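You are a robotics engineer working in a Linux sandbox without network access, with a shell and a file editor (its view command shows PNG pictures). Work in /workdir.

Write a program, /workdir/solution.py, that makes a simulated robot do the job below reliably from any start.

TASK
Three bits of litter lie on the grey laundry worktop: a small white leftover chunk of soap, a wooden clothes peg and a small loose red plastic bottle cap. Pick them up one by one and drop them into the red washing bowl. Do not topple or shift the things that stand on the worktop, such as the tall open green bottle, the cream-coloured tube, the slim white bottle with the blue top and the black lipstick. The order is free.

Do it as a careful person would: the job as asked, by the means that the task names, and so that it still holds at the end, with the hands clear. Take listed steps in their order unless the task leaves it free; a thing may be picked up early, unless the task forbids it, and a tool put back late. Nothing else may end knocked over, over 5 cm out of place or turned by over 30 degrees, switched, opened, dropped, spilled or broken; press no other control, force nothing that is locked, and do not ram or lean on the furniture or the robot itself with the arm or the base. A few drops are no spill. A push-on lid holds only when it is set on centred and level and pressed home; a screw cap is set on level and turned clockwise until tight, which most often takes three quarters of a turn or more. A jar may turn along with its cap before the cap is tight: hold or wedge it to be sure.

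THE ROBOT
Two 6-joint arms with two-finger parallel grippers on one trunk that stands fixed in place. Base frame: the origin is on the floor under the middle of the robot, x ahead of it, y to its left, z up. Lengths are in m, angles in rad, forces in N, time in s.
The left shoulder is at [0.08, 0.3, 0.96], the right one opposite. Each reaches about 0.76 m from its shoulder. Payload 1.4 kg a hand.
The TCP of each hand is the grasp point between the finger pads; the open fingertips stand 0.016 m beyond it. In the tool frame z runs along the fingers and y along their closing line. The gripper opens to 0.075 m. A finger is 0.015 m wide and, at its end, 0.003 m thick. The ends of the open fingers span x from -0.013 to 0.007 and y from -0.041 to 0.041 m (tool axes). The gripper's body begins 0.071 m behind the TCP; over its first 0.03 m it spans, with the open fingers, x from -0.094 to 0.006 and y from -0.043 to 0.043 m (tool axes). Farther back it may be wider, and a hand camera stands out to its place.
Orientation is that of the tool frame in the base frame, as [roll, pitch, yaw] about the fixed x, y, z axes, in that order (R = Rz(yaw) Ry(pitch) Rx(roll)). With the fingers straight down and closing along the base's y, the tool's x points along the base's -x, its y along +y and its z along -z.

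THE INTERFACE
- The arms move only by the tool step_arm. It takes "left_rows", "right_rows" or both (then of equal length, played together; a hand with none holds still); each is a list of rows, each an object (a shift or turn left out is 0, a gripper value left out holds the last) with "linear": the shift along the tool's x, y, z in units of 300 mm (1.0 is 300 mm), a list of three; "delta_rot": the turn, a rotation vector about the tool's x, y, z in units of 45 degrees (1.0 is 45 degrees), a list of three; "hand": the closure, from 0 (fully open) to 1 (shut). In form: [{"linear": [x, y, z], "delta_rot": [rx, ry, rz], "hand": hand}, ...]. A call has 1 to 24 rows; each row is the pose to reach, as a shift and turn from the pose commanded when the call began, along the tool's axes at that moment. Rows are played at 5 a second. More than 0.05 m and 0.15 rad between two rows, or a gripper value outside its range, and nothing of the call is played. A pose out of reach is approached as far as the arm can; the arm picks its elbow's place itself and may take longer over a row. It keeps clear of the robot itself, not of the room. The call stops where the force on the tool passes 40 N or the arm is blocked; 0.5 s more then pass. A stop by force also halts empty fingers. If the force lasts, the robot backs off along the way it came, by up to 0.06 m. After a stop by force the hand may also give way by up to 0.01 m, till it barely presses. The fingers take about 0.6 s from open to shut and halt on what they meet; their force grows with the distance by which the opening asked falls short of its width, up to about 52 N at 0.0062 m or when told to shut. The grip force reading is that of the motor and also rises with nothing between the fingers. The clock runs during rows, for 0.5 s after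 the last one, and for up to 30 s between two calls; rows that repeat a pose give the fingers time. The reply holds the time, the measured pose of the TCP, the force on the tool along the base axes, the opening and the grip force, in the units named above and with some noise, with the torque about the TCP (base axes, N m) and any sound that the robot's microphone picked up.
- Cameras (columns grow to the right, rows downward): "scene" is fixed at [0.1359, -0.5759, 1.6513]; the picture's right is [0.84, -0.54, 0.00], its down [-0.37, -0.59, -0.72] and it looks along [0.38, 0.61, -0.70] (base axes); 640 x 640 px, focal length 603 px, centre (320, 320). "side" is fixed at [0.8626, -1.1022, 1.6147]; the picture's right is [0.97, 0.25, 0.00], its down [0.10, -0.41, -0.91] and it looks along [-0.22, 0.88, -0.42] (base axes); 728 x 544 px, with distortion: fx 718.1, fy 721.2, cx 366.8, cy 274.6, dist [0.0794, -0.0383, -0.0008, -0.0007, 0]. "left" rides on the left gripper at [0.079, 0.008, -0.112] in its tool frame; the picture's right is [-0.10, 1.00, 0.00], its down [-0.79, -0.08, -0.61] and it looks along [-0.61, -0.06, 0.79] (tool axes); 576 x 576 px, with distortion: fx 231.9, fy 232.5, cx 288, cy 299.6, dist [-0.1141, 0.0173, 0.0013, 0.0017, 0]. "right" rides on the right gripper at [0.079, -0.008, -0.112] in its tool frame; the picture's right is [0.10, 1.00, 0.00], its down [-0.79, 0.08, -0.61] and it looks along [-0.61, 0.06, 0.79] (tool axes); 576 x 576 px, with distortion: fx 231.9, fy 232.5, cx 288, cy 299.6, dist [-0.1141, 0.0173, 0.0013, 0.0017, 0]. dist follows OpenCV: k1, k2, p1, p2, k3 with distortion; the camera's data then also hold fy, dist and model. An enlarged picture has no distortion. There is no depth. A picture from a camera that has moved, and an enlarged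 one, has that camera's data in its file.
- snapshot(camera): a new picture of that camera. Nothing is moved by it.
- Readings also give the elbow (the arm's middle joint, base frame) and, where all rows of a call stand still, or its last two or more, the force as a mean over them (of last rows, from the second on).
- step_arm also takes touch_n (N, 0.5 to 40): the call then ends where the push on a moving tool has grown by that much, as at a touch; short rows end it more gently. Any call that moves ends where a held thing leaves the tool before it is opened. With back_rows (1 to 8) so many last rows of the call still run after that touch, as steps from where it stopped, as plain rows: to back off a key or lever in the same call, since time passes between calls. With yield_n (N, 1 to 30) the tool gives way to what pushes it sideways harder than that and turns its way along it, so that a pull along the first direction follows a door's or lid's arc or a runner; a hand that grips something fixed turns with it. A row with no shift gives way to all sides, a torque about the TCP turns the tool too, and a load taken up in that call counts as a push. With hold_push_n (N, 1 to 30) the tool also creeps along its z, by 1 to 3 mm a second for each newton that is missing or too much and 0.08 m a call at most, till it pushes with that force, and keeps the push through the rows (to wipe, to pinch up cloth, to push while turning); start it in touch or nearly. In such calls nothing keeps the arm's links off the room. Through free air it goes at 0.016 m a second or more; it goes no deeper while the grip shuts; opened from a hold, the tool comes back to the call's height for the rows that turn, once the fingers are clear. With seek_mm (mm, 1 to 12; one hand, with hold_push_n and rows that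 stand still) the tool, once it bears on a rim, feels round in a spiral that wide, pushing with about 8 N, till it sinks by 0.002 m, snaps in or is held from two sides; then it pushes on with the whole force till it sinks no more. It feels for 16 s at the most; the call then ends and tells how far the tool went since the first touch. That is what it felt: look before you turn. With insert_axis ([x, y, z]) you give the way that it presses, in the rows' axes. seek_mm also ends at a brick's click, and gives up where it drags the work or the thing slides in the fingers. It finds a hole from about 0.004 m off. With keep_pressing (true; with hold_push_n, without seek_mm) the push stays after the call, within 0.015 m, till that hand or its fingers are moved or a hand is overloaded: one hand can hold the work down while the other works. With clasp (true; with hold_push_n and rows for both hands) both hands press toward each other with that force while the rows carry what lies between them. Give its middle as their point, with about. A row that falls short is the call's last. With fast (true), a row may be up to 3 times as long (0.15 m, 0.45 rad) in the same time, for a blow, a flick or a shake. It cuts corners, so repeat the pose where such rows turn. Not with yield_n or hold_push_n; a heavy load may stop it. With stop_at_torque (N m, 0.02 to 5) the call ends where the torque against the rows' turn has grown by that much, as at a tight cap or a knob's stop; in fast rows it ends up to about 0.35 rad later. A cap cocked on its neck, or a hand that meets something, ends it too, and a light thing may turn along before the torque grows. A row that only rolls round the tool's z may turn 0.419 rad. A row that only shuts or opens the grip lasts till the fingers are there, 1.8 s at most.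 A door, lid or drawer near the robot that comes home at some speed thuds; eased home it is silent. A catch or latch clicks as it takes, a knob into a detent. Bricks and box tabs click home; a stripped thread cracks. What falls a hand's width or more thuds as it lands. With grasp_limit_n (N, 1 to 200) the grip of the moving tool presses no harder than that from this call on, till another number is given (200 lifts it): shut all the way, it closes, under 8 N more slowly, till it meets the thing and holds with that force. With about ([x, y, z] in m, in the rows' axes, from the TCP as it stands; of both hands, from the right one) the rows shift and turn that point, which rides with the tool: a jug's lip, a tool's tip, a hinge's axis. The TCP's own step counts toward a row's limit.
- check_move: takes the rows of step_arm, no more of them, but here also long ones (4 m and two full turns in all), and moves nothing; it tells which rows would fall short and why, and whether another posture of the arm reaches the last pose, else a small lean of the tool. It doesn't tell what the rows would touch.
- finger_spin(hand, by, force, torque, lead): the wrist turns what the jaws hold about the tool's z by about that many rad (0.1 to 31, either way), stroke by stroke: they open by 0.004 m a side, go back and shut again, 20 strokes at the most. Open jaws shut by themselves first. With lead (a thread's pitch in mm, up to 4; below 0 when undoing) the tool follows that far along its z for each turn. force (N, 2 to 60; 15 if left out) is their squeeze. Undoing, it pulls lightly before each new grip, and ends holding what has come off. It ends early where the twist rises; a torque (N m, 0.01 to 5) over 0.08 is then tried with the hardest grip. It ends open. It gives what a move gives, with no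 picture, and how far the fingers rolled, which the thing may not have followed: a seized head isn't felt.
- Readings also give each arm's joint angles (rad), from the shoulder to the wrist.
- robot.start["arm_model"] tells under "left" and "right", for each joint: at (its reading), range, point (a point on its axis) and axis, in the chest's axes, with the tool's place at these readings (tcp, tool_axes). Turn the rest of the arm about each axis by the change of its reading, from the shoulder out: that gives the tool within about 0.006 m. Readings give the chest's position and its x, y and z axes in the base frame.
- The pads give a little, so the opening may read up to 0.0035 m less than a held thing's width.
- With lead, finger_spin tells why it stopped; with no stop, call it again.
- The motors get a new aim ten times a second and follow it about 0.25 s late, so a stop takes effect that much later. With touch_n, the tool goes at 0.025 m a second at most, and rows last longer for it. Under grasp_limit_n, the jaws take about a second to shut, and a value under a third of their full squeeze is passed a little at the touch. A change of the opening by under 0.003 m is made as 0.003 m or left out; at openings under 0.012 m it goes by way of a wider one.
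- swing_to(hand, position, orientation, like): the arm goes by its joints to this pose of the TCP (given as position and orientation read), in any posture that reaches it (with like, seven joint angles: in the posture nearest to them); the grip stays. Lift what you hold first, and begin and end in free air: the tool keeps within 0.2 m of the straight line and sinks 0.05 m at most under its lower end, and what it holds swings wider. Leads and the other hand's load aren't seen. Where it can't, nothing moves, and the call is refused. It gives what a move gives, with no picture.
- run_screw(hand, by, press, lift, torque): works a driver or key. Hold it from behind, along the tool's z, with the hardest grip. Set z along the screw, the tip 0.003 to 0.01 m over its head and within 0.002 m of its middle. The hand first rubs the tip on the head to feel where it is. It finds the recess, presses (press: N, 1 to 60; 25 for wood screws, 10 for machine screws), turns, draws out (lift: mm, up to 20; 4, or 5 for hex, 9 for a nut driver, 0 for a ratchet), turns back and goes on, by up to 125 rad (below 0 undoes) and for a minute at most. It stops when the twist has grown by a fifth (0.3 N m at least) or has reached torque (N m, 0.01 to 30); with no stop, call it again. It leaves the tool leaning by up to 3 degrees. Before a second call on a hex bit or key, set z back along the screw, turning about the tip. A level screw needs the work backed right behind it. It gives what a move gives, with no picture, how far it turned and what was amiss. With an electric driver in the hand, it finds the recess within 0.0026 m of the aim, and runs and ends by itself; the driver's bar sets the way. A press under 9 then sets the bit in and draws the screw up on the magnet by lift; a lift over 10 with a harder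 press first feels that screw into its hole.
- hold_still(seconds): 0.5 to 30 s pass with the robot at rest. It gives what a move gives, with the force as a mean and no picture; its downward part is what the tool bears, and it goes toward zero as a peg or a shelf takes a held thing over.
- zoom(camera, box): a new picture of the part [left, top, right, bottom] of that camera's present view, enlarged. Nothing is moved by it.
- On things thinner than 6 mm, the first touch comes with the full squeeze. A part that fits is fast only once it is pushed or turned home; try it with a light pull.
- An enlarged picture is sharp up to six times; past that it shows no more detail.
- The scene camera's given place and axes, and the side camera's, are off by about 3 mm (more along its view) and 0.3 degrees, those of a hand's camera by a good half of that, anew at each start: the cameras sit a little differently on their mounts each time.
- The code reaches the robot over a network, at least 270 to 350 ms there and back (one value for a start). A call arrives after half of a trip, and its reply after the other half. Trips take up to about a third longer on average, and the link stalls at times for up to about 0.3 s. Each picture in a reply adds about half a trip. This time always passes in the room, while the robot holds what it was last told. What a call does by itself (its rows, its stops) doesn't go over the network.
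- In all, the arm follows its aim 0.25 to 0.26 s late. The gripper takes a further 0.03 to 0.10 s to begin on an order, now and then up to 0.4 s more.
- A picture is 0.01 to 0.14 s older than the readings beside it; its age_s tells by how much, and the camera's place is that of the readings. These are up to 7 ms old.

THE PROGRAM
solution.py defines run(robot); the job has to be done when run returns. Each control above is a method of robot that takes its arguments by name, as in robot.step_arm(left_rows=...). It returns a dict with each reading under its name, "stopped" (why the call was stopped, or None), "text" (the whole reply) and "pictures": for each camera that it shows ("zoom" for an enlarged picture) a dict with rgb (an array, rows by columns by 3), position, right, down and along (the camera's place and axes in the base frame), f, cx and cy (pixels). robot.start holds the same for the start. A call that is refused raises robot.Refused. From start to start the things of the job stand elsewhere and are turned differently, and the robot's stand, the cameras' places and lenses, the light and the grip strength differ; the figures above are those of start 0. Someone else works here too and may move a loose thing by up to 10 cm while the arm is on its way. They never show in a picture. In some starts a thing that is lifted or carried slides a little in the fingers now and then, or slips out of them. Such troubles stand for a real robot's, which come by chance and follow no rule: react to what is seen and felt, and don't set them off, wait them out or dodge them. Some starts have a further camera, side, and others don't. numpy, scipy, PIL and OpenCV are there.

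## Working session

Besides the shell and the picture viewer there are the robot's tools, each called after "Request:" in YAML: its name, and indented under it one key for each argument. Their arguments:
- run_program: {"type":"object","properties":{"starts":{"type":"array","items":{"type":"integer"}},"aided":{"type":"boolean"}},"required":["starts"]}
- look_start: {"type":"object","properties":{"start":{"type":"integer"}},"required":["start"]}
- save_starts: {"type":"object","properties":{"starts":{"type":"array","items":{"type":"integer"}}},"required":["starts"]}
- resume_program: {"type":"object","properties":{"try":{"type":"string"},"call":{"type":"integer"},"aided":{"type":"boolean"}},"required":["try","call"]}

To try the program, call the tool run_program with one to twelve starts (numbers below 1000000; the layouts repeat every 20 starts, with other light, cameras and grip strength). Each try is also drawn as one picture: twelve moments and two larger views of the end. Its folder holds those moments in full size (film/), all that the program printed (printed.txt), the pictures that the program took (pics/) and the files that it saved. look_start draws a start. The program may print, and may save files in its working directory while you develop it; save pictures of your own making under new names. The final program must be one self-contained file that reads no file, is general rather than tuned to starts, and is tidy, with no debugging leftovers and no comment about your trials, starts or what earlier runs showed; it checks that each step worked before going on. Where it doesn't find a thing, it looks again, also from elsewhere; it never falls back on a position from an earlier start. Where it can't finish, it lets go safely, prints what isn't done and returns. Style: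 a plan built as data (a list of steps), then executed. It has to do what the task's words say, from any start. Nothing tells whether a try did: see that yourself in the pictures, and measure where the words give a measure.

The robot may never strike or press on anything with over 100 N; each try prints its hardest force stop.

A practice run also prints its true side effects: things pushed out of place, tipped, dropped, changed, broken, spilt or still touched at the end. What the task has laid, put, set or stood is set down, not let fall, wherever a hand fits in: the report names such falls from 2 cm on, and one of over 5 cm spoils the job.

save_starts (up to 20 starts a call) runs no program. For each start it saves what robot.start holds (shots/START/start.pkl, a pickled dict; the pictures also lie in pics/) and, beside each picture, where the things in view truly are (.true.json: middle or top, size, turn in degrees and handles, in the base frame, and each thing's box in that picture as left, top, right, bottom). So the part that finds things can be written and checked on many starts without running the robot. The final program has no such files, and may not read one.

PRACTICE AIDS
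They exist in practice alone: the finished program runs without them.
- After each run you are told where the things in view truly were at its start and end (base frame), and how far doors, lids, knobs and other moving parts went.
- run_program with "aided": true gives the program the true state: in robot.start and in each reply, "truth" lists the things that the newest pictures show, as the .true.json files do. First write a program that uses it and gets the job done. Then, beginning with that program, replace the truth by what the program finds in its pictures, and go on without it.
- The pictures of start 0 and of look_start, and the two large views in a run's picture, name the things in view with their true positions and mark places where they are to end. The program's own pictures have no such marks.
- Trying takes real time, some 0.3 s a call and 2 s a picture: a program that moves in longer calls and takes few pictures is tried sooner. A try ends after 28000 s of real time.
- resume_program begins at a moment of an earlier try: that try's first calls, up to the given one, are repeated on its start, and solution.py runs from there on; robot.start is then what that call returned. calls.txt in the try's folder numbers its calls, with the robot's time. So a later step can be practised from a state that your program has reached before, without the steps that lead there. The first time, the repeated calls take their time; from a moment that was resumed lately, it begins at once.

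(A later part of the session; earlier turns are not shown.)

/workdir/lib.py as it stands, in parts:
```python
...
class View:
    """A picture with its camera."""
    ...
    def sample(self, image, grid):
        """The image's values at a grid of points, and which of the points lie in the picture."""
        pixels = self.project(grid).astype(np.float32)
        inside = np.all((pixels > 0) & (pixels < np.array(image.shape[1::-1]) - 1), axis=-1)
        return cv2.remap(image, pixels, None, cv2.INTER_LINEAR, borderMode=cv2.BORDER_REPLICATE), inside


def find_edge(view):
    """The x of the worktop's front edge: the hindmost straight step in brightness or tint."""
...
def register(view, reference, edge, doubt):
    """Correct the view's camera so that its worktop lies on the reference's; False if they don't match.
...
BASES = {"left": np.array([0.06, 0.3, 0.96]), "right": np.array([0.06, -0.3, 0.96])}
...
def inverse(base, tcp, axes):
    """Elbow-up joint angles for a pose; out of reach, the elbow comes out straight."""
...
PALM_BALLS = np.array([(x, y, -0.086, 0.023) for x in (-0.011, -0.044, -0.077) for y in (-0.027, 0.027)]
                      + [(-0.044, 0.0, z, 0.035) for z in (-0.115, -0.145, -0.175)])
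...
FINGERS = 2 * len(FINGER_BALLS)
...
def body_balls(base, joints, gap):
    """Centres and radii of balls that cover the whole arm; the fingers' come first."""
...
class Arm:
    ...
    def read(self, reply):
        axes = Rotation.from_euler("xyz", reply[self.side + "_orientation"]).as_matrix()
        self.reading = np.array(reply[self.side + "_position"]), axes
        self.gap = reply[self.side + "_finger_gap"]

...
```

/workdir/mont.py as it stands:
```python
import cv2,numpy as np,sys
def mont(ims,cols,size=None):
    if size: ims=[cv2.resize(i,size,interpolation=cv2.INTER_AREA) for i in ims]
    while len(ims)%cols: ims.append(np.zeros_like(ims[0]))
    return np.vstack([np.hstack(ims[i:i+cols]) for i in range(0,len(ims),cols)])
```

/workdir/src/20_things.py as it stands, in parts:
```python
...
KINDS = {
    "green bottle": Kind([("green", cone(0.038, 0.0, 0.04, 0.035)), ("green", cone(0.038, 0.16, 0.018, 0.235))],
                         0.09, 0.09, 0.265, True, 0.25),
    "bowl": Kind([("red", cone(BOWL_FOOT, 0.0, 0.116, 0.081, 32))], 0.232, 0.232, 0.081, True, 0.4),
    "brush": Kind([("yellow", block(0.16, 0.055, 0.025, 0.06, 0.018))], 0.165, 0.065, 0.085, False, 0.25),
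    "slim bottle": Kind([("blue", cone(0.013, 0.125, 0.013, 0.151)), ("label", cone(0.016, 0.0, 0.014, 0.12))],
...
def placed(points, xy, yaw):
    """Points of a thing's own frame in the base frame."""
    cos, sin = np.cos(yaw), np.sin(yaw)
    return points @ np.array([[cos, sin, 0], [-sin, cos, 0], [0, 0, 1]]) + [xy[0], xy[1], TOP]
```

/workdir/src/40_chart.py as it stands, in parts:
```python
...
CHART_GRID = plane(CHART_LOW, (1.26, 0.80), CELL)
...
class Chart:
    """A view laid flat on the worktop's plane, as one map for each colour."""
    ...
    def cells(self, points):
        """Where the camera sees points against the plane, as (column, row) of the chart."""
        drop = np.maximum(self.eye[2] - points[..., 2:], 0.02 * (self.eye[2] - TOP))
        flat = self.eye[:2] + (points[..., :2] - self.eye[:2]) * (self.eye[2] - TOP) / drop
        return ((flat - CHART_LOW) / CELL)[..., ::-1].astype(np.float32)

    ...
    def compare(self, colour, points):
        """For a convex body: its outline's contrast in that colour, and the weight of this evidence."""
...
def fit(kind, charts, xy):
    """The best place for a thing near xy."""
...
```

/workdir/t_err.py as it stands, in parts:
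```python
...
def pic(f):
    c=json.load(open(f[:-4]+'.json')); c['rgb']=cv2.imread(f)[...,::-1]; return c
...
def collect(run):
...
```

Request:
run_program:
  starts: [5,9,14,15,18,19]
  aided: true

```text
start 5: the program ran to its end; ended at 229 s after 100 calls; force stops 0; side effects: none; picture: runs/012_start5/film.png
truly, at the start (base frame, m): bar of soap middle [0.544, -0.11, 0.918], turned -153.0 degrees; washing bowl middle [0.78, 0.061, 0.95], turned -180.0 degrees; clothes peg middle [0.604, 0.153, 0.915], turned -15.0 degrees; lid middle [0.62, 0.201, 0.924], turned 180.0 degrees; hand cream tube middle [0.792, -0.26, 0.997], turned 53.0 degrees; conditioner bottle middle [0.906, -0.279, 0.981], turned -69.0 degrees; lipstick middle [0.64, 0.361, 0.935], turned 180.0 degrees; tumble dryer start button middle [0.582, -0.182, 0.76], slid to -0.0 (shut 0.0, open 0.002); lipstick cap middle [0.64, 0.361, 0.96], turned 180.0 degrees; tumble dryer water tank middle [0.656, 0.261, 0.768], slid to 0.0 (shut 0.0, open 0.2); scrubbing brush middle [0.608, 0.503, 0.952], turned -90.0 degrees; tumble dryer program dial middle [0.574, 0.078, 0.776], turned to -0.0 degrees (shut 0.0, open 315.0); tumble dryer power button middle [0.582, -0.077, 0.76], slid to -0.0 (shut 0.0, open 0.002); washing machine power button middle [0.582, 0.529, 0.76], slid to -0.0 (shut 0.0, open 0.002); washing machine program dial middle [0.574, 0.684, 0.776], turned to -0.0 degrees (shut 0.0, open 315.0); kitchen scale tare button middle [0.582, 0.705, 0.929], slid to -0.0 (shut 0.0, open 0.002)
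truly, at the end (base frame, m): bar of soap middle [0.826, 0.057, 0.934], turned -145.0 degrees; washing bowl middle [0.782, 0.062, 0.95], turned -180.0 degrees; clothes peg middle [0.791, 0.101, 0.92], turned -9.0 degrees; lid middle [0.749, 0.056, 0.928], turned 133.0 degrees; hand cream tube middle [0.792, -0.26, 0.997], turned 53.0 degrees; conditioner bottle middle [0.906, -0.279, 0.981], turned -69.0 degrees; lipstick middle [0.64, 0.361, 0.935], turned 180.0 degrees; scrubbing brush middle [0.608, 0.503, 0.952], turned -90.0 degrees; kitchen scale tare button middle [0.582, 0.705, 0.929], slid to -0.0 (shut 0.0, open 0.002)
truly, parts that move: tumble dryer start button slides from 0 (shut) to 2 (open) mm: -0 at the start, -0 to -0 on the way, -0 at the end; tumble dryer water tank slides from 0 (shut) to 200 (open) mm: 0 at the start, 0 to 0 on the way, 0 at the end; tumble dryer program dial turns from 0 (shut) to 315 (open) degrees: -0 at the start, -0 to -0 on the way, -0 at the end; tumble dryer power button slides from 0 (shut) to 2 (open) mm: -0 at the start, -0 to -0 on the way, -0 at the end; washing machine power button slides from 0 (shut) to 2 (open) mm: -0 at the start, -0 to -0 on the way, -0 at the end; washing machine program dial turns from 0 (shut) to 315 (open) degrees: -0 at the start, -0 to -0 on the way, -0 at the end; kitchen scale tare button slides from 0 (shut) to 2 (open) mm: -0 at the start, -0 to -0 on the way, -0 at the end; washing machine start button slides from 0 (shut) to 2 (open) mm: -0 at the start, -0 to -0 on the way, -0 at the end
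Setback with the soap: the soap is not where it was
The cap is in the bowl.
The peg is in the bowl.
The soap is in the bowl.

start 9: the program ran to its end; ended at 266 s after 115 calls; force stops 0; side effects: none; picture: runs/012_start9/film.png
truly, at the start (base frame, m): bar of soap middle [0.703, -0.257, 0.918], turned -177.0 degrees; washing bowl middle [0.73, -0.073, 0.95], turned -180.0 degrees; clothes peg middle [0.484, -0.162, 0.915], turned -73.0 degrees; lid middle [0.57, 0.067, 0.924], turned 180.0 degrees; hand cream tube middle [0.529, -0.385, 0.997], turned 30.0 degrees; conditioner bottle middle [0.713, -0.422, 0.981], turned -42.0 degrees; lipstick middle [0.59, 0.227, 0.935], turned 180.0 degrees; tumble dryer start button middle [0.532, -0.232, 0.76], slid to -0.0 (shut 0.0, open 0.002); washing machine start button middle [0.532, 0.374, 0.76], slid to -0.0 (shut 0.0, open 0.002); lipstick cap middle [0.59, 0.227, 0.96], turned 180.0 degrees; scrubbing brush middle [0.558, 0.453, 0.952], turned -90.0 degrees; tumble dryer power button middle [0.532, -0.127, 0.76], slid to -0.0 (shut 0.0, open 0.002); washing machine power button middle [0.532, 0.479, 0.76], slid to -0.0 (shut 0.0, open 0.002); tumble dryer water tank middle [0.606, 0.211, 0.768], slid to 0.0 (shut 0.0, open 0.2); tumble dryer program dial middle [0.524, 0.028, 0.776], turned to -0.0 degrees (shut 0.0, open 315.0); washing machine program dial middle [0.524, 0.634, 0.776], turned to -0.0 degrees (shut 0.0, open 315.0)
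truly, at the end (base frame, m): bar of soap middle [0.723, -0.072, 0.928], turned -128.0 degrees; washing bowl middle [0.73, -0.073, 0.95], turned 180.0 degrees; clothes peg middle [0.686, -0.07, 0.919], turned 32.0 degrees; lid middle [0.685, -0.028, 0.932], turned -116.0 degrees; hand cream tube middle [0.529, -0.385, 0.997], turned 30.0 degrees; conditioner bottle middle [0.713, -0.422, 0.981], turned -42.0 degrees; lipstick middle [0.59, 0.227, 0.935], turned 180.0 degrees; scrubbing brush middle [0.558, 0.453, 0.952], turned -90.0 degrees; kitchen scale tare button middle [0.532, 0.655, 0.929], slid to -0.0 (shut 0.0, open 0.002)
truly, parts that move: tumble dryer start button slides from 0 (shut) to 2 (open) mm: -0 at the start, -0 to -0 on the way, -0 at the end; washing machine start button slides from 0 (shut) to 2 (open) mm: -0 at the start, -0 to -0 on the way, -0 at the end; tumble dryer power button slides from 0 (shut) to 2 (open) mm: -0 at the start, -0 to -0 on the way, -0 at the end; washing machine power button slides from 0 (shut) to 2 (open) mm: -0 at the start, -0 to -0 on the way, -0 at the end; tumble dryer water tank slides from 0 (shut) to 200 (open) mm: 0 at the start, 0 to 0 on the way, 0 at the end; tumble dryer program dial turns from 0 (shut) to 315 (open) degrees: -0 at the start, -0 to -0 on the way, -0 at the end; washing machine program dial turns from 0 (shut) to 315 (open) degrees: -0 at the start, -0 to -0 on the way, -0 at the end; conditioner flip lid turns from 0 (shut) to 150 (open) degrees: -0 at the start, -0 to -0 on the way, -0 at the end
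Setback with the soap: the soap is not where it was
The cap is in the bowl.
The peg is in the bowl.
Setback with the soap: the soap is not where it was
The soap is in the bowl.

start 14: the program ran to its end; ended at 213 s after 90 calls; force stops 0; side effects: none; picture: runs/012_start14/film.png
truly, at the start (base frame, m): bar of soap middle [0.693, -0.186, 0.918], turned 169.0 degrees; washing bowl middle [0.77, -0.02, 0.95], turned -180.0 degrees; clothes peg middle [0.539, 0.003, 0.915], turned -52.0 degrees; lid middle [0.61, 0.12, 0.924], turned -180.0 degrees; hand cream tube middle [0.603, -0.384, 0.997], turned -161.0 degrees; conditioner bottle middle [0.827, -0.288, 0.981], turned 73.0 degrees; lipstick middle [0.63, 0.28, 0.935], turned -180.0 degrees; tumble dryer start button middle [0.532, -0.232, 0.76], slid to -0.0 (shut 0.0, open 0.002); washing machine start button middle [0.532, 0.374, 0.76], slid to -0.0 (shut 0.0, open 0.002); scrubbing brush middle [0.558, 0.453, 0.952], turned -90.0 degrees; lipstick cap middle [0.63, 0.28, 0.96], turned -180.0 degrees; tumble dryer power button middle [0.532, -0.127, 0.76], slid to -0.0 (shut 0.0, open 0.002); tumble dryer water tank middle [0.606, 0.211, 0.768], slid to 0.0 (shut 0.0, open 0.2); washing machine power button middle [0.532, 0.479, 0.76], slid to -0.0 (shut 0.0, open 0.002); tumble dryer program dial middle [0.524, 0.028, 0.776], turned to -0.0 degrees (shut 0.0, open 315.0); washing machine program dial middle [0.524, 0.634, 0.776], turned to -0.0 degrees (shut 0.0, open 315.0)
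truly, at the end (base frame, m): bar of soap middle [0.809, -0.019, 0.922], turned -171.0 degrees; washing bowl middle [0.77, -0.02, 0.95], turned 180.0 degrees; clothes peg middle [0.775, -0.061, 0.919], turned 115.0 degrees; lid middle [0.713, 0.003, 0.932], turned 36.0 degrees; hand cream tube middle [0.603, -0.384, 0.997], turned -161.0 degrees; conditioner bottle middle [0.827, -0.288, 0.981], turned 73.0 degrees; lipstick middle [0.63, 0.28, 0.935], turned -180.0 degrees; scrubbing brush middle [0.558, 0.453, 0.952], turned -90.0 degrees
truly, parts that move: tumble dryer start button slides from 0 (shut) to 2 (open) mm: -0 at the start, -0 to -0 on the way, -0 at the end; washing machine start button slides from 0 (shut) to 2 (open) mm: -0 at the start, -0 to -0 on the way, -0 at the end; tumble dryer power button slides from 0 (shut) to 2 (open) mm: -0 at the start, -0 to -0 on the way, -0 at the end; tumble dryer water tank slides from 0 (shut) to 200 (open) mm: 0 at the start, 0 to 0 on the way, 0 at the end; washing machine power button slides from 0 (shut) to 2 (open) mm: -0 at the start, -0 to -0 on the way, -0 at the end; tumble dryer program dial turns from 0 (shut) to 315 (open) degrees: -0 at the start, -0 to -0 on the way, -0 at the end; washing machine program dial turns from 0 (shut) to 315 (open) degrees: -0 at the start, -0 to -0 on the way, -0 at the end; conditioner flip lid turns from 0 (shut) to 150 (open) degrees: -0 at the start, -0 to -0 on the way, -0 at the end
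The soap is in the bowl.
The cap is in the bowl.
The peg is in the bowl.

start 15: the program ran to its end; ended at 208 s after 90 calls; force stops 0; side effects: none; picture: runs/012_start15/film.png
truly, at the start (base frame, m): bar of soap middle [0.542, -0.238, 0.918], turned 175.0 degrees; washing bowl middle [0.73, 0.045, 0.95], turned -180.0 degrees; clothes peg middle [0.532, -0.078, 0.915], turned 35.0 degrees; lid middle [0.57, 0.185, 0.924], turned 180.0 degrees; hand cream tube middle [0.497, -0.326, 0.997], turned 165.0 degrees; conditioner bottle middle [0.766, -0.281, 0.981], turned 24.0 degrees; lipstick middle [0.59, 0.345, 0.935], turned 180.0 degrees; lipstick cap middle [0.59, 0.345, 0.96], turned 180.0 degrees; tumble dryer program dial middle [0.524, 0.128, 0.776], turned to -0.0 degrees (shut 0.0, open 315.0); tumble dryer water tank middle [0.606, 0.311, 0.768], slid to 0.0 (shut 0.0, open 0.2); washing machine start button middle [0.532, 0.474, 0.76], slid to -0.0 (shut 0.0, open 0.002); tumble dryer start button middle [0.532, -0.132, 0.76], slid to -0.0 (shut 0.0, open 0.002); scrubbing brush middle [0.558, 0.553, 0.952], turned -90.0 degrees; washing machine power button middle [0.532, 0.579, 0.76], slid to -0.0 (shut 0.0, open 0.002); tumble dryer power button middle [0.532, -0.027, 0.76], slid to -0.0 (shut 0.0, open 0.002); toilet cleaner bottle middle [0.775, 0.328, 1.041], turned -126.0 degrees
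truly, at the end (base frame, m): bar of soap middle [0.739, 0.04, 0.922], turned -155.0 degrees; washing bowl middle [0.73, 0.045, 0.95], turned -180.0 degrees; clothes peg middle [0.791, 0.046, 0.92], turned 98.0 degrees; lid middle [0.698, 0.096, 0.928], turned 165.0 degrees; hand cream tube middle [0.497, -0.326, 0.997], turned 165.0 degrees; conditioner bottle middle [0.766, -0.281, 0.981], turned 24.0 degrees; lipstick middle [0.59, 0.345, 0.935], turned 180.0 degrees; scrubbing brush middle [0.558, 0.553, 0.952], turned -90.0 degrees; kitchen scale tare button middle [0.532, 0.755, 0.929], slid to -0.0 (shut 0.0, open 0.002); lipstick cap middle [0.59, 0.345, 0.96], turned 180.0 degrees
truly, parts that move: tumble dryer program dial turns from 0 (shut) to 315 (open) degrees: -0 at the start, -0 to -0 on the way, -0 at the end; tumble dryer water tank slides from 0 (shut) to 200 (open) mm: 0 at the start, 0 to 0 on the way, 0 at the end; washing machine start button slides from 0 (shut) to 2 (open) mm: -0 at the start, -0 to -0 on the way, -0 at the end; tumble dryer start button slides from 0 (shut) to 2 (open) mm: -0 at the start, -0 to -0 on the way, -0 at the end; washing machine power button slides from 0 (shut) to 2 (open) mm: -0 at the start, -0 to -0 on the way, -0 at the end; tumble dryer power button slides from 0 (shut) to 2 (open) mm: -0 at the start, -0 to -0 on the way, -0 at the end; kitchen scale tare button slides from 0 (shut) to 2 (open) mm: -0 at the start, -0 to -0 on the way, -0 at the end; washing machine program dial turns from 0 (shut) to 315 (open) degrees: -0 at the start, -0 to -0 on the way, -0 at the end
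The soap is in the bowl.
The cap is in the bowl.
The peg is in the bowl.

start 18: the program ran to its end; ended at 269 s after 103 calls; force stops 0; side effects: none; picture: runs/012_start18/film.png
truly, at the start (base frame, m): bar of soap middle [0.663, -0.076, 0.918], turned 167.0 degrees; washing bowl middle [0.78, 0.079, 0.95], turned -180.0 degrees; clothes peg middle [0.546, -0.023, 0.915], turned -47.0 degrees; lid middle [0.62, 0.219, 0.924], turned 180.0 degrees; hand cream tube middle [0.741, -0.255, 0.997], turned -65.0 degrees; conditioner bottle middle [0.876, -0.235, 0.981], turned -99.0 degrees; lipstick middle [0.64, 0.379, 0.935], turned 180.0 degrees; tumble dryer program dial middle [0.574, 0.178, 0.776], turned to -0.0 degrees (shut 0.0, open 315.0); lipstick cap middle [0.64, 0.379, 0.96], turned 180.0 degrees; tumble dryer water tank middle [0.656, 0.361, 0.768], slid to 0.0 (shut 0.0, open 0.2); tumble dryer start button middle [0.582, -0.082, 0.76], slid to -0.0 (shut 0.0, open 0.002); washing machine start button middle [0.582, 0.524, 0.76], slid to -0.0 (shut 0.0, open 0.002); tumble dryer power button middle [0.582, 0.023, 0.76], slid to -0.0 (shut 0.0, open 0.002); scrubbing brush middle [0.608, 0.603, 0.952], turned -90.0 degrees; washing machine power button middle [0.582, 0.629, 0.76], slid to -0.0 (shut 0.0, open 0.002); toilet cleaner bottle middle [0.826, 0.332, 1.041], turned 94.0 degrees
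truly, at the end (base frame, m): bar of soap middle [0.802, 0.103, 0.922], turned -70.0 degrees; washing bowl middle [0.777, 0.077, 0.95], turned -180.0 degrees; clothes peg middle [0.78, 0.044, 0.92], turned 156.0 degrees; lid middle [0.741, 0.118, 0.932], turned -108.0 degrees; hand cream tube middle [0.741, -0.255, 0.997], turned -65.0 degrees; conditioner bottle middle [0.876, -0.235, 0.981], turned -99.0 degrees; lipstick middle [0.64, 0.379, 0.935], turned 180.0 degrees; scrubbing brush middle [0.608, 0.603, 0.952], turned -90.0 degrees
truly, parts that move: tumble dryer program dial turns from 0 (shut) to 315 (open) degrees: -0 at the start, -0 to -0 on the way, -0 at the end; tumble dryer water tank slides from 0 (shut) to 200 (open) mm: 0 at the start, 0 to 0 on the way, 0 at the end; tumble dryer start button slides from 0 (shut) to 2 (open) mm: -0 at the start, -0 to -0 on the way, -0 at the end; washing machine start button slides from 0 (shut) to 2 (open) mm: -0 at the start, -0 to -0 on the way, -0 at the end; tumble dryer power button slides from 0 (shut) to 2 (open) mm: -0 at the start, -0 to -0 on the way, -0 at the end; washing machine power button slides from 0 (shut) to 2 (open) mm: -0 at the start, -0 to -0 on the way, -0 at the end; conditioner flip lid turns from 0 (shut) to 150 (open) degrees: -0 at the start, -0 to -0 on the way, -0 at the end; laundry liquid pump slides from 0 (shut) to 30 (open) mm: -0 at the start, -0 to -0 on the way, -0 at the end
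The soap is in the bowl.
The cap is in the bowl.
The peg is in the bowl.

start 19: the program ran to its end; ended at 223 s after 94 calls; force stops 0; side effects: none; picture: runs/012_start19/film.png
truly, at the start (base frame, m): bar of soap middle [0.632, -0.026, 0.918], turned 163.0 degrees; washing bowl middle [0.807, 0.13, 0.95], turned -180.0 degrees; clothes peg middle [0.579, 0.051, 0.915], turned 3.0 degrees; lid middle [0.647, 0.27, 0.924], turned -180.0 degrees; hand cream tube middle [0.671, -0.177, 0.997], turned -123.0 degrees; conditioner bottle middle [0.827, -0.097, 0.981], turned 41.0 degrees; lipstick middle [0.667, 0.43, 0.935], turned -180.0 degrees; tumble dryer program dial middle [0.524, 0.178, 0.776], turned to -0.0 degrees (shut 0.0, open 315.0); tumble dryer water tank middle [0.606, 0.361, 0.768], slid to 0.0 (shut 0.0, open 0.2); tumble dryer start button middle [0.532, -0.082, 0.76], slid to -0.0 (shut 0.0, open 0.002); washing machine start button middle [0.532, 0.524, 0.76], slid to -0.0 (shut 0.0, open 0.002); lipstick cap middle [0.667, 0.43, 0.96], turned -180.0 degrees; tumble dryer power button middle [0.532, 0.023, 0.76], slid to -0.0 (shut 0.0, open 0.002); scrubbing brush middle [0.558, 0.603, 0.952], turned -90.0 degrees; washing machine power button middle [0.532, 0.629, 0.76], slid to -0.0 (shut 0.0, open 0.002)
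truly, at the end (base frame, m): bar of soap middle [0.812, 0.149, 0.922], turned 175.0 degrees; washing bowl middle [0.807, 0.13, 0.95], turned -180.0 degrees; clothes peg middle [0.802, 0.078, 0.919], turned 9.0 degrees; lid middle [0.869, 0.114, 0.932], turned 164.0 degrees; hand cream tube middle [0.671, -0.177, 0.997], turned -123.0 degrees; conditioner bottle middle [0.827, -0.097, 0.981], turned 41.0 degrees; lipstick middle [0.667, 0.43, 0.935], turned -180.0 degrees; scrubbing brush middle [0.558, 0.603, 0.952], turned -90.0 degrees
truly, parts that move: tumble dryer program dial turns from 0 (shut) to 315 (open) degrees: -0 at the start, -0 to -0 on the way, -0 at the end; tumble dryer water tank slides from 0 (shut) to 200 (open) mm: 0 at the start, 0 to 0 on the way, 0 at the end; tumble dryer start button slides from 0 (shut) to 2 (open) mm: -0 at the start, -0 to -0 on the way, -0 at the end; washing machine start button slides from 0 (shut) to 2 (open) mm: -0 at the start, -0 to -0 on the way, -0 at the end; tumble dryer power button slides from 0 (shut) to 2 (open) mm: -0 at the start, -0 to -0 on the way, -0 at the end; washing machine power button slides from 0 (shut) to 2 (open) mm: -0 at the start, -0 to -0 on the way, -0 at the end; conditioner flip lid turns from 0 (shut) to 150 (open) degrees: -0 at the start, -0 to -0 on the way, -0 at the end; second spray bottle trigger turns from 0 (shut) to 20 (open) degrees: -0 at the start, -0 to -0 on the way, -0 at the end
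The soap is in the bowl.
The cap is in the bowl.
The peg is in the bowl.
```

```bash
cd /workdir; for s in 5 9; do echo == $s; grep -E "soap|SETB" runs/012_start$s/debug.txt | sed -E 's/(gree|bowl|brus|slim|tube|lips|cap|peg)\([^)]*\) ?//g' | cut -c1-170; done
```

```text
== 5
[0]       TRUTH soap [544.0, -110.0, 918.0] -153.0 0 
[6]    see2 e0.516 soap(645,-453,163|0.40)
[12]    see4 e0.516 soap(542,-121,24|0.53)
[12] choose soap t38 right tcp [190.0, -497.0, 945.0] lean 0 gap 75.0 elbow 1.68/1.71 lead [-3.0, -2.0, 1.0] load  cost 0.1
[16]    see~3 e0.516 soap(541,-122,26|0.47)
[16]    sight soap [541.0, -122.0] 28.0 0.67
[16] approach soap t45 right tcp [500.0, -143.0, 1006.0] lean 28 gap 66.0 elbow 0.90/0.83 lead [3.0, 1.0, -2.0] load  cost 0.2
[17]       TRUTH soap [600.0, -166.0, 918.0] -149.0 0 moved 79
[18]    sight soap [511.0, -137.0] 50.0 0.05
[18] SETBACK the soap is not where it was
[18] descend soap t51 right tcp [520.0, -136.0, 974.0] lean 28 gap 66.0 elbow 0.90/0.83 lead [1.0, 3.0, -6.0] load  
[23]    see2 e0.516 soap(597,-174,19|0.47)
[28]    see~3 e0.516 soap(598,-176,17|0.54)
[38]    see~3 e0.516 soap(599,-174,28|0.55)
[43]    see~3 e0.516 soap(597,-175,17|0.48)
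[51]    see2 e0.516 soap(597,-174,19|0.47)
[55]    see~3 e0.516 soap(599,-178,24|0.57)
[64]    see~3 e0.516 soap(599,-177,26|0.57)
[69]    see~3 e0.516 soap(596,-173,21|0.46)
[76]    see2 e0.516 soap(597,-173,24|0.46)
[76] choose soap t170 right tcp [189.0, -497.0, 945.0] lean 0 gap 66.0 elbow 1.68/1.72 lead [-1.0, -1.0, 1.0] load  cost 0.4
[81]    see~3 e0.516 soap(597,-176,31|0.45)
[81]    sight soap [599.0, -176.0] 31.0 0.63
[81] approach soap t179 right tcp [548.0, -194.0, 1003.0] lean 32 gap 66.0 elbow 0.79/0.74 lead [2.0, 2.0, -2.0] load  cost 0.7
[83]    sight soap [596.0, -176.0] 36.0 0.53
[84] descend soap t189 right tcp [591.0, -179.0, 927.0] lean 32 gap 69.0 elbow 0.76/0.70 lead [2.0, 2.0, -3.0] load  
[85]       TRUTH soap [599.0, -163.0, 919.0] -151.0 0 moved 3
[85] grip soap t191 right tcp [594.0, -177.0, 928.0] lean 32 gap 39.8 elbow 0.75/0.69 lead [-0.0, 1.0, -4.0] load [596.0, -176.0, 918.0] 
[86]       TRUTH soap [591.0, -165.0, 950.0] -151.0 2 moved 32
[86] lift soap t194 right tcp [585.0, -180.0, 960.0] lean 34 gap 39.8 elbow 0.77/0.71 lead [1.0, -1.0, 13.0] load [587.0, -179.0, 951.0] 
[90]       TRUTH soap [710.0, -33.0, 1077.0] -148.0 46 moved 218
[91]       TRUTH soap [738.0, 35.0, 1052.0] -152.0 60 moved 78
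[94] carry soap t206 right tcp [723.0, 18.0, 1059.0] lean 95 gap 39.3 elbow 0.68/0.57 lead [1.0, 3.0, -2.0] load [731.0, 22.0, 1057.0] 
[95]       TRUTH soap [826.0, 57.0, 934.0] -145.0 90 moved 149
[95] release soap t210 right tcp [724.0, 18.0, 1059.0] lean 95 gap 68.3 elbow 0.67/0.56 lead [-0.0, 3.0, -2.0] load  
== 9
[0]       TRUTH soap [703.0, -257.0, 918.0] -177.0 0 
[6]    see2 e0.468 soap(704,-242,7|0.63)
[12]    see4 e0.468 soap(706,-245,2|0.72)
[12] choose soap t38 right tcp [191.0, -500.0, 947.0] lean 0 gap 75.0 elbow 1.67/1.64 lead [-3.0, 1.0, -1.0] load  cost 4.0
[17]    see~3 e0.468 soap(706,-246,3|0.68)
[17]    sight soap [706.0, -246.0] 3.0 0.62
[17] approach soap t48 right tcp [620.0, -254.0, 984.0] lean 48 gap 68.0 elbow 1.02/0.99 lead [3.0, -2.0, -2.0] load  cost 3.7
[19]    sight soap [709.0, -242.0] 7.0 0.28
[19] SETBACK the soap is not where it was
[19] descend soap t53 right tcp [650.0, -256.0, 960.0] lean 48 gap 68.0 elbow 0.89/0.85 lead [3.0, -3.0, -3.0] load  
[25]    see2 e0.468 soap(704,-242,7|0.63)
[30]    see~3 e0.468 soap(704,-244,10|0.64)
[38]    see~3 e0.468 soap(705,-245,9|0.61)
[43]    see~3 e0.468 soap(704,-244,10|0.64)
[51]    see2 e0.466 soap(704,-242,7|0.63)
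[56]    see~3 e0.466 soap(705,-246,0|0.60)
[64]    see~3 e0.466 soap(705,-245,9|0.59)
[68]    see~3 e0.466 soap(705,-244,10|0.61)
[76]    see2 e0.468 soap(704,-242,7|0.63)
[76] choose soap t179 right tcp [191.0, -499.0, 949.0] lean 1 gap 68.0 elbow 1.67/1.65 lead [-3.0, 0.0, -3.0] load  cost 3.6
[81]    see~3 e0.468 soap(706,-246,3|0.69)
[81]    sight soap [706.0, -246.0] 3.0 0.65
[81] approach soap t189 right tcp [617.0, -254.0, 988.0] lean 48 gap 65.0 elbow 1.03/1.00 lead [3.0, -2.0, -3.0] load  cost 3.7
[83]    sight soap [708.0, -242.0] 7.0 0.29
[83] SETBACK the soap is not where it was
[83] descend soap t194 right tcp [649.0, -256.0, 959.0] lean 48 gap 68.0 elbow 0.91/0.87 lead [5.0, -3.0, -2.0] load  
[89]    see2 e0.468 soap(704,-242,7|0.63)
[89] choose soap t206 right tcp [191.0, -500.0, 949.0] lean 1 gap 68.0 elbow 1.67/1.65 lead [-3.0, 1.0, -3.0] load  cost 3.6
[94]    see~3 e0.468 soap(706,-246,3|0.70)
[94]    sight soap [706.0, -246.0] 3.0 0.64
[94] approach soap t215 right tcp [615.0, -253.0, 986.0] lean 48 gap 65.0 elbow 1.05/1.02 lead [5.0, -2.0, -1.0] load  cost 3.7
[96]    sight soap [709.0, -242.0] 9.0 0.34
[101] descend soap t230 right tcp [687.0, -245.0, 927.0] lean 48 gap 68.0 elbow 0.65/0.60 lead [-1.0, 1.0, -7.0] load  
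[102] grip soap t233 right tcp [689.0, -245.0, 927.0] lean 48 gap 40.5 elbow 0.66/0.61 lead [-3.0, 2.0, -6.0] load [709.0, -242.0, 918.0] 
[103]       TRUTH soap [676.0, -256.0, 950.0] -176.0 1 moved 42
[103] lift soap t236 right tcp [661.0, -250.0, 960.0] lean 47 gap 40.5 elbow 0.76/0.72 lead [-2.0, -1.0, 12.0] load [681.0, -247.0, 951.0] 
[107]       TRUTH soap [712.0, -83.0, 1044.0] -164.0 23 moved 200
[110] carry soap t244 right tcp [694.0, -79.0, 1049.0] lean 71 gap 40.5 elbow 0.69/0.69 lead [2.0, 4.0, -2.0] load [715.0, -72.0, 1049.0] 
[111]       TRUTH soap [723.0, -72.0, 928.0] -128.0 19 moved 117
[111] release soap t249 right tcp [695.0, -79.0, 1049.0] lean 71 gap 68.6 elbow 0.68/0.68 lead [2.0, 3.0, -2.0] load  
```

```bash
cd /workdir; cat t_one.py; ls runs/012_start9/pics | grep png | sed -n 5,20p | tr '\n' ' '; sed -n 12,30p runs/012_start9/debug.txt | cut -c1-200
```

```text
import sys,glob
from t_err import *
from mont import mont
def fixed(run,k=1):
    return [View(pic(sorted(glob.glob(f'{run}/pics/*_{c}.png'))[k])) for c in('scene','side')]
if __name__=='__main__':
  rows=[]
  for run,k,col in(('runs/009_start4',1,'red'),('runs/009_start8',-1,'white')):
    vs=fixed(run,k); e=find_edge(vs[0]); register(vs[1],vs[0],e,(0.008,0.006))
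    ch=[Chart(v,e,([],[])) for v in vs]
    print([ (np.round(xy,3),round(fit(KINDS['bowl'],ch,xy).score,2)) for xy in candidates(KINDS['bowl'],ch,e)])
    ims=[cv2.resize(v.rgb[...,::-1].astype(np.uint8),(400,400),interpolation=cv2.INTER_AREA) for v in vs]
    for c in ch: ims.append(cv2.resize(cv2.cvtColor((c.colours[col]*255*(c.hidden==0)).astype(np.uint8)[::-1,::-1][:,175:625],cv2.COLOR_GRAY2BGR),(400,400)))
    rows+=ims
  cv2.imwrite('/tmp/m.png',mont(rows,4))
007_scene.png 008_side.png 011_left.png 016_right.png 022_right.png 023_scene.png 024_side.png 026_right.png 033_scene.png 034_side.png 038_left.png 039_scene.png 040_side.png 042_left.png 047_left.png 049_scene.png [8]    reg True h 259.0 d [-7.7, 19.0, 4.0] [1.0, 1.5, -0.1]
[11]    reg True h 257.0 d [-7.2, 6.3, 3.6] [-1.8, -0.3, 0.5]
[12]    see4 e0.468 gree(737,228,0|0.41) bowl(731,-61,0|0.85) brus(563,474,85|0.53) slim(715,-414,0|0.49) tube(531,-379,36|0.63) lips(590,241,0|0.73) cap(569,80,0|0.83) peg(483,-151,107|0.51) soap(706
[12] choose soap t38 right tcp [191.0, -500.0, 947.0] lean 0 gap 75.0 elbow 1.67/1.64 lead [-3.0, 1.0, -1.0] load  cost 4.0
[13]       TRUTH jug [888.0, -226.0, 973.0] -90.0 0 
[15]    reg True h 94.0 d [1.6, 2.6, -2.6] [-0.1, 0.3, 0.2]
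[17]    see~3 e0.468 gree(737,228,0|0.41) bowl(731,-61,0|0.83) brus(557,470,95|0.50) slim(715,-414,0|0.45) tube(534,-387,45|0.62) lips(590,241,0|0.70) cap(569,80,0|0.79) peg(483,-153,106|0.45) soap(70
[17]    sight soap [706.0, -246.0] 3.0 0.62
[17] approach soap t48 right tcp [620.0, -254.0, 984.0] lean 48 gap 68.0 elbow 1.02/0.99 lead [3.0, -2.0, -2.0] load  cost 3.7
[19]    reg True h 67.0 d [0.0, -0.2, -0.5] [-0.0, 0.1, -0.1]
[19]    sight soap [709.0, -242.0] 7.0 0.28
[19] SETBACK the soap is not where it was
[19] descend soap t53 right tcp [650.0, -256.0, 960.0] lean 48 gap 68.0 elbow 0.89/0.85 lead [3.0, -3.0, -3.0] load  
[25]    see2 e0.468 gree(737,228,0|0.41) bowl(731,-61,0|0.83) brus(556,471,95|0.51) slim(715,-414,0|0.46) tube(530,-380,26|0.64) lips(590,241,0|0.70) cap(569,80,0|0.79) peg(487,-162,107|0.40) soap(704
[25] choose cap t65 left tcp [190.0, 498.0, 946.0] lean 0 gap 75.0 elbow 1.67/1.72 lead [-2.0, 1.0, -0.0] load  cost 0.4
[28]    reg True h 134.0 d [3.3, 1.8, -3.0] [0.2, -0.1, 0.2]
[30]    see~3 e0.468 gree(737,228,0|0.41) bowl(731,-62,0|0.83) brus(557,476,97|0.50) slim(712,-411,0|0.39) tube(530,-380,35|0.63) lips(590,241,0|0.73) cap(570,80,0|0.80) peg(487,-162,107|0.39) soap(70
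[30]    sight cap [570.0, 80.0] 0.0 0.77
[30] approach cap t74 left tcp [532.0, 119.0, 996.0] lean 36 gap 61.9 elbow 0.92/0.88 lead [0.0, -3.0, -2.0] load  cost 0.4
```

```bash
cd /workdir; cat > t_sight.py <<'E'
from t_err import *
def hand(run,f,gap=0.068):
    fs=sorted(glob.glob(run+'/pics/*.png')); ref=View(pic([x for x in fs if 'scene' in x][1])); edge=find_edge(ref)
    side,_,p,R,p2,R2=[c for c in collect(run) if c[1].startswith(f)][0]
    v=View(pic(run+'/pics/'+_)); register(v,ref,edge,(0.06,0.012))
    b,s=body_balls(BASES[side],inverse(BASES[side],p2,R2),gap); k=FINGERS+len(PALM_BALLS)
    return v,Chart(v,edge,(b[:k],s[:k]+0.001)),edge
def panel(v,ch,name,xy,yaw=None):
    pl=fit(KINDS[name],[ch],np.array(xy)); print(name,1000*pl.xy,np.degrees(pl.yaw).round(),round(float(pl.score),2),[np.round(ch.compare(c,placed(p,pl.xy,pl.yaw)),2) for c,p in KINDS[name].parts])
    c=ch.cells(placed(np.array([0,0,0.01]),xy,0)).astype(int); w=np.s_[c[1]-48:c[1]+48,c[0]-48:c[0]+48]
    rgb=v.sample(v.rgb,CHART_GRID)[0][w][...,::-1]; m=np.dstack([ch.hidden[w]*120,ch.colours[KINDS[name].parts[0][0]][w]*255,0*ch.hidden[w]])
    ims=[cv2.resize(np.ascontiguousarray(i,np.uint8),None,fx=4,fy=4,interpolation=cv2.INTER_NEAREST) for i in (rgb,m)]
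    h=cv2.convexHull(((ch.cells(placed(KINDS[name].parts[0][1],pl.xy,pl.yaw))-c+48.5)*4).astype(np.int32))
    for i in ims: cv2.polylines(i,[h],True,(0,0,255),1)
    return np.hstack([cv2.resize(v.rgb[...,::-1].astype(np.uint8),(384,384),interpolation=cv2.INTER_AREA)]+[np.ascontiguousarray(i[::-1,::-1]) for i in ims])
if __name__=='__main__':
    rows=[]
    for run,f,name,xy,gap in eval(sys.argv[1]):
        v,ch,_=hand('runs/'+run,f,gap); rows.append(panel(v,ch,name,xy))
    cv2.imwrite('/tmp/v.png',np.vstack(rows))
E
python3 t_sight.py "[('012_start9','022','soap',(.706,-.246),.068),('012_start9','026','soap',(.706,-.246),.068),('011_start1','061','peg',(.555,-.07),.04)]"
```

```text
soap [ 706.0 -246.0] 3.0 0.62 [array([ 0.8,  1.0])]
soap [ 709.0 -242.0] 7.0 0.28 [array([ 0.3,  0.9])]
peg [555.0 -70.0] 69.0 0.46 [array([ 0.6,  1.0])]
```

View /tmp/v.png

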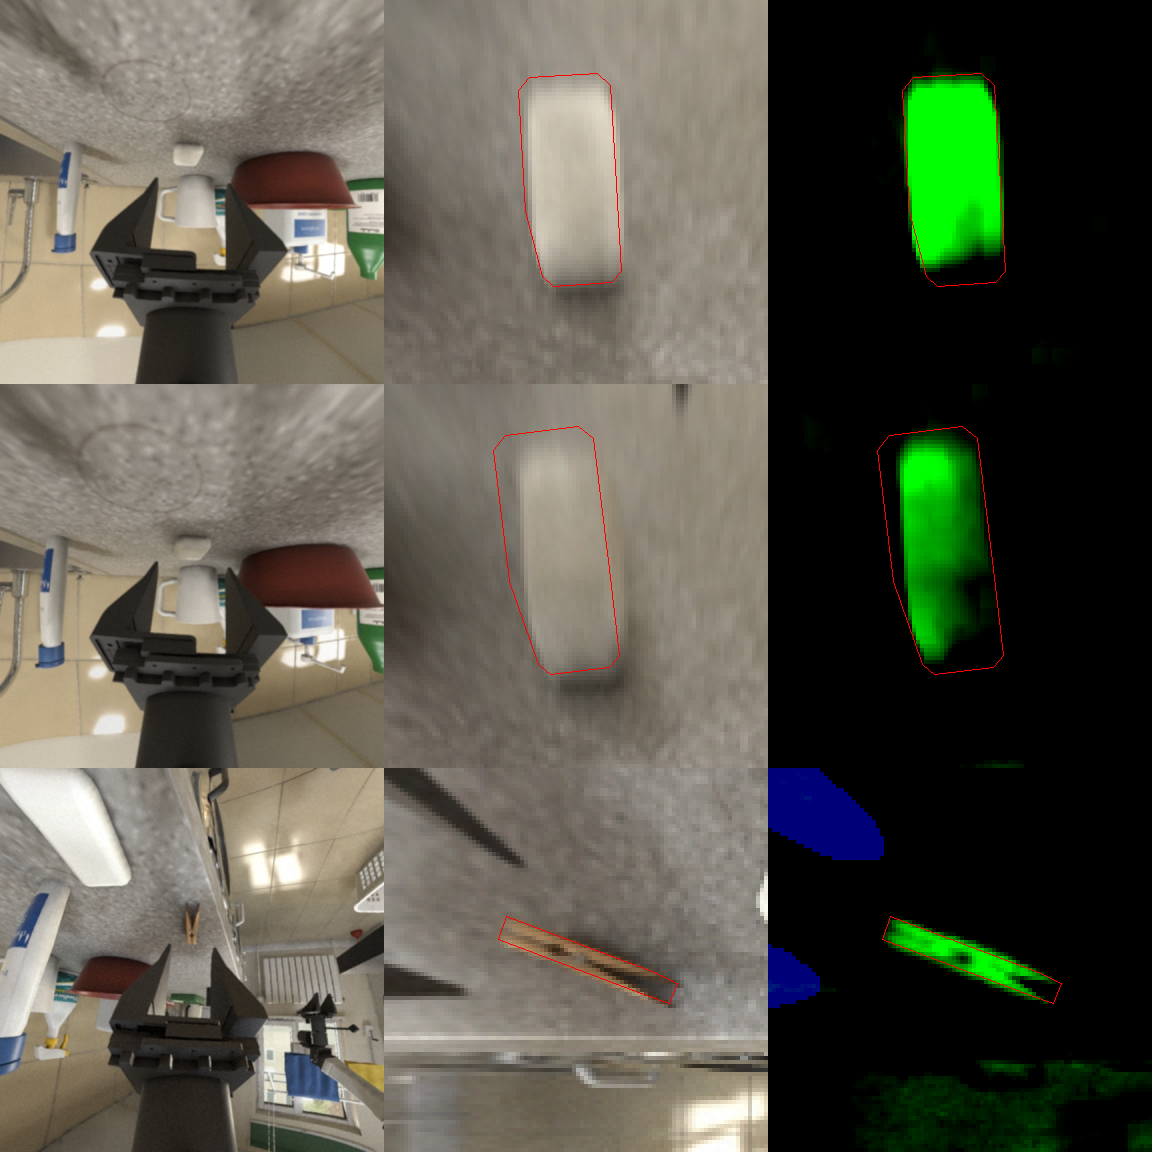

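```bash
cd /workdir; for r in runs/01[12]_*; do echo $r $(grep -E "  sight" $r/debug.txt | awk '{printf "%s:%s ", substr($3,1,1), $NF}'); done; for r in runs/012_*; do echo $r; grep -E "peek|reg False" $r/debug.txt | cut -c1-120 | grep -v "reg False" ; grep -E "TRUTH.*moved" $r/debug.txt | grep -vE "soap|cap|peg"; done
```

```text
runs/011_start1 c:0.75 c:0.76 p:0.48 p:0.46 s:0.68 s:0.6
runs/011_start4 c:0.75 c:0.75 p:0.42 p:0.43 s:0.62 s:0.56
runs/011_start8 c:0.75 c:0.75 p:0.49 p:0.5 s:0.63 s:0.52
runs/012_start14 s:0.67 s:0.6 c:0.75 c:0.76 p:0.4 p:0.41
runs/012_start15 s:0.71 s:0.7 c:0.75 c:0.75 p:0.45 p:0.46
runs/012_start18 s:0.63 s:0.46 c:0.76 c:0.76 p:0.44 p:0.45
runs/012_start19 s:0.67 s:0.61 c:0.75 c:0.73 p:0.45 p:0.47
runs/012_start5 s:0.67 s:0.05 c:0.72 c:0.71 p:0.43 p:0.48 s:0.63 s:0.53
runs/012_start9 s:0.62 s:0.28 c:0.77 c:0.77 p:0.36 p:0.34 s:0.65 s:0.29 s:0.64 s:0.34
runs/012_start14
[34]    peek [769.0, -14.0] 0.76 {'pale': 26.4, 'scarlet': 0.0, 'wood': 0.0}
[62]    peek [770.0, -12.0] 0.74 {'pale': 28.9, 'scarlet': 13.2, 'wood': 0.0}
[88]    peek [770.0, -12.0] 0.73 {'pale': 28.4, 'scarlet': 11.4, 'wood': 11.8}
runs/012_start15
[36]    peek [726.0, 39.0] 0.75 {'pale': 26.2, 'scarlet': 0.0, 'wood': 0.0}
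[63]    peek [727.0, 39.0] 0.75 {'pale': 26.8, 'scarlet': 13.4, 'wood': 0.0}
[88]    peek [726.0, 39.0] 0.74 {'pale': 26.2, 'scarlet': 21.6, 'wood': 13.4}
runs/012_start18
[52]    peek [781.0, 70.0] 0.76 {'pale': 29.1, 'scarlet': 0.0, 'wood': 0.0}
[76]    peek [781.0, 72.0] 0.77 {'pale': 27.4, 'scarlet': 16.5, 'wood': 0.0}
[101]    peek [781.0, 72.0] 0.75 {'pale': 27.4, 'scarlet': 16.0, 'wood': 10.5}
[49]       TRUTH bowl [777.0, 77.0, 950.0] -180.0 0 moved 4
runs/012_start19
[36]    peek [809.0, 123.0] 0.75 {'pale': 27.3, 'scarlet': 0.0, 'wood': 0.0}
[62]    peek [808.0, 123.0] 0.75 {'pale': 27.4, 'scarlet': 16.5, 'wood': 0.0}
[92]    peek [808.0, 122.0] 0.73 {'pale': 27.3, 'scarlet': 18.3, 'wood': 14.4}
runs/012_start5
[47]    peek [771.0, 46.0] 0.78 {'pale': 0.0, 'scarlet': 16.1, 'wood': 0.0}
[72]    peek [772.0, 45.0] 0.76 {'pale': 0.0, 'scarlet': 15.8, 'wood': 9.9}
[98]    peek [774.0, 41.0] 0.72 {'pale': 17.5, 'scarlet': 16.7, 'wood': 13.5}
runs/012_start9
[47]    peek [729.0, -60.0] 0.8 {'pale': 0.0, 'scarlet': 15.9, 'wood': 0.0}
[72]    peek [729.0, -60.0] 0.78 {'pale': 0.5, 'scarlet': 11.7, 'wood': 9.4}
[113]    peek [729.0, -62.0] 0.75 {'pale': 27.1, 'scarlet': 12.5, 'wood': 8.2}
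```

```bash
cd /workdir; cat > t_drop.py <<'E'
import sys,re,numpy as np
for run in sys.argv[1:]:
    L=open(run+'/debug.txt').read().split('\n'); T={}; out=[]; off=np.zeros(3)
    for l in L:
        m=re.search(r'TRUTH (\w+) (\[.*?\])',l)
        if m: T[m[1]]=np.array(eval(m[2]))
        m=re.search(r'\] (grip|carry) (\w+) t\d+ (\w+).* lean (\d+).*load (\[.*?\])',l)
        if m:
            d=T[m[2]]-np.array(eval(m[5]))
            if m[1]=='grip': off=d
            else: out.append('%s %s L%s %s h%d r%d'%(m[2],m[3][0],m[4],(d-off).astype(int),T[m[2]][2]-910,np.linalg.norm((T[m[2]]-T['bowl'])[:2])))
    print(run[5:],' | '.join(out))
E
python3 t_drop.py runs/012_*; sed -n 1,200p runs/012_start18/debug.txt | sed -E 's/(brus|slim|tube|lips)\([^)]*\) ?//g' | cut -c1-150 | sed -n 8,45p
```

```text
012_start14 soap r L87 [0 3 3] h146 r32 | cap l L91 [ 0  1 -3] h136 r43 | peg l L92 [  1 -11 -14] h144 r39
012_start15 soap r L83 [ 2 -4 -5] h143 r33 | cap l L77 [1 4 5] h151 r30 | peg r L84 [ 0  7 -8] h143 r38
012_start18 soap r L91 [-1  1  0] h140 r63 | cap l L88 [-2  2  1] h142 r33 | peg l L88 [-2 -8 -5] h141 r25
012_start19 soap l L91 [ 1 -5 -2] h141 r33 | cap l L96 [-1  3  0] h141 r39 | peg l L95 [ 0 -3 -3] h140 r33
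012_start5 cap l L88 [-1 -8  2] h137 r27 | peg l L88 [ 3 -2  0] h154 r34 | soap r L95 [ 4  0 -6] h142 r49
012_start9 cap l L91 [-1 -3 -4] h132 r38 | peg l L88 [ -8 -13  -6] h144 r39 | soap r L71 [ 3  4 -5] h134 r20
[0]       TRUTH brus [608.0, 603.0, 952.0] -90.0 0 
[0]       TRUTH gree [826.0, 332.0, 1041.0] 94.0 0 
[6]    reg True h 324.0 d [2.3, -8.9, 5.4] [-0.2, -0.0, -0.0]
[6]    see2 e0.500 bowl(786,73,0|0.79) cap(625,214,0|0.72) peg(549,-28,133|0.55) soap(671,-78,168|0.64)
[8]    reg True h 257.0 d [5.4, 0.5, 0.0] [2.6, 1.2, -2.3]
[11]    reg True h 257.0 d [5.3, -13.9, 1.0] [-1.4, 0.5, 3.1]
[12]    see4 e0.500 bowl(785,72,0|0.82) cap(625,214,0|0.80) peg(559,-40,132|0.45) soap(669,-80,166|0.70)
[15]    reg True h 372.0 d [-1.4, -0.6, 0.3] [0.4, 0.1, 0.2]
[19]       TRUTH jug [938.0, -74.0, 973.0] -90.0 0 
[20]    reg True h 373.0 d [0.2, 1.8, 0.4] [-0.6, -0.0, 0.1]
[22]    see6 e0.500 bowl(785,73,0|0.86) cap(625,214,0|0.83) peg(551,-30,133|0.58) soap(669,-80,166|0.72)
[24]    reg True h 258.0 d [1.3, 0.6, 0.4] [-0.2, -0.2, 0.1]
[27]    reg True h 257.0 d [-0.2, -2.8, 0.5] [0.5, -0.4, -0.4]
[28]    see8 e0.500 bowl(785,73,0|0.87) cap(625,213,0|0.84) peg(559,-40,132|0.46) soap(669,-80,166|0.72)
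[28] choose soap t103 right tcp [189.0, -499.0, 946.0] lean 0 gap 75.2 elbow 1.67/1.70 lead [-2.0, -0.0, 0.0] load  cost 4.3
[31]    reg True h 95.0 d [1.2, 0.3, -2.5] [-0.5, 0.2, 0.3]
[33]    see~3 e0.500 bowl(785,72,0|0.75) cap(625,213,0|0.55) peg(550,-28,133|0.67) soap(670,-81,170|0.58)
[33]    sight soap [667.0, -81.0] 170.0 0.63
[33] approach soap t114 right tcp [588.0, -80.0, 985.0] lean 48 gap 71.2 elbow 0.84/0.86 lead [3.0, 3.0, -2.0] load  cost 3.5
[35]    reg True h 65.0 d [-1.0, 1.9, -0.1] [-0.1, 0.0, 0.3]
[35]    sight soap [669.0, -82.0] 170.0 0.46
[36]    settle [8.2, -8.0, -2.2] -> [-1.7, 0.9, -1.4] rot [0.2, -0.5, -0.5] lead [3.1, -0.7, -3.3]
[38]    settle [-1.9, -1.0, -2.8] -> [-0.2, 0.2, 0.6] rot [-0.1, 0.0, -0.2] lead [1.0, -1.5, -5.6]
[38] descend soap t125 right tcp [653.0, -81.0, 928.0] lean 48 gap 68.0 elbow 0.49/0.54 lead [1.0, -2.0, -6.0] load  
[39] grip soap t128 right tcp [655.0, -81.0, 928.0] lean 48 gap 39.6 elbow 0.48/0.53 lead [-1.0, -2.0, -5.0] load [669.0, -82.0, 918.0] 
[40]       TRUTH soap [634.0, -76.0, 952.0] 175.0 2 moved 45
[40] lift soap t132 right tcp [625.0, -80.0, 961.0] lean 50 gap 39.6 elbow 0.73/0.76 lead [-0.0, 0.0, 11.0] load [639.0, -80.0, 953.0] 
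[41]    reg True h 63.0 d [1.3, -2.1, -0.7] [-0.1, 0.1, -0.3]
[43]    see~3 e0.500 bowl(786,72,0|0.73) cap(625,214,0|0.72) peg(548,-26,132|0.58)
[44]       TRUTH soap [727.0, 15.0, 1074.0] -159.0 40 moved 178
[45]       TRUTH soap [725.0, 48.0, 1050.0] -152.0 43 moved 41
[46]    reg False h 56.0 d [0.0, 0.0, 0.0] [0.0, 0.0, 0.0]
[46]    reg False h 56.0 d [0.0, 0.0, 0.0] [0.0, 0.0, 0.0]
[48]    see~3 e0.500 bowl(787,74,0|0.72) cap(625,214,0|0.72) peg(548,-28,130|0.37)
[48] carry soap t142 right tcp [718.0, 33.0, 1047.0] lean 91 gap 39.6 elbow 0.61/0.65 lead [0.0, 4.0, -1.0] load [732.0, 41.0, 1050.0] 
[49]       TRUTH soap [802.0, 103.0, 922.0] -70.0 0 moved 159
[49]       TRUTH bowl [777.0, 77.0, 950.0] -180.0 0 moved 4
[49] release soap t146 right tcp [718.0, 34.0, 1051.0] lean 92 gap 68.8 elbow 0.61/0.65 lead [-0.0, 3.0, -4.0] load  
```

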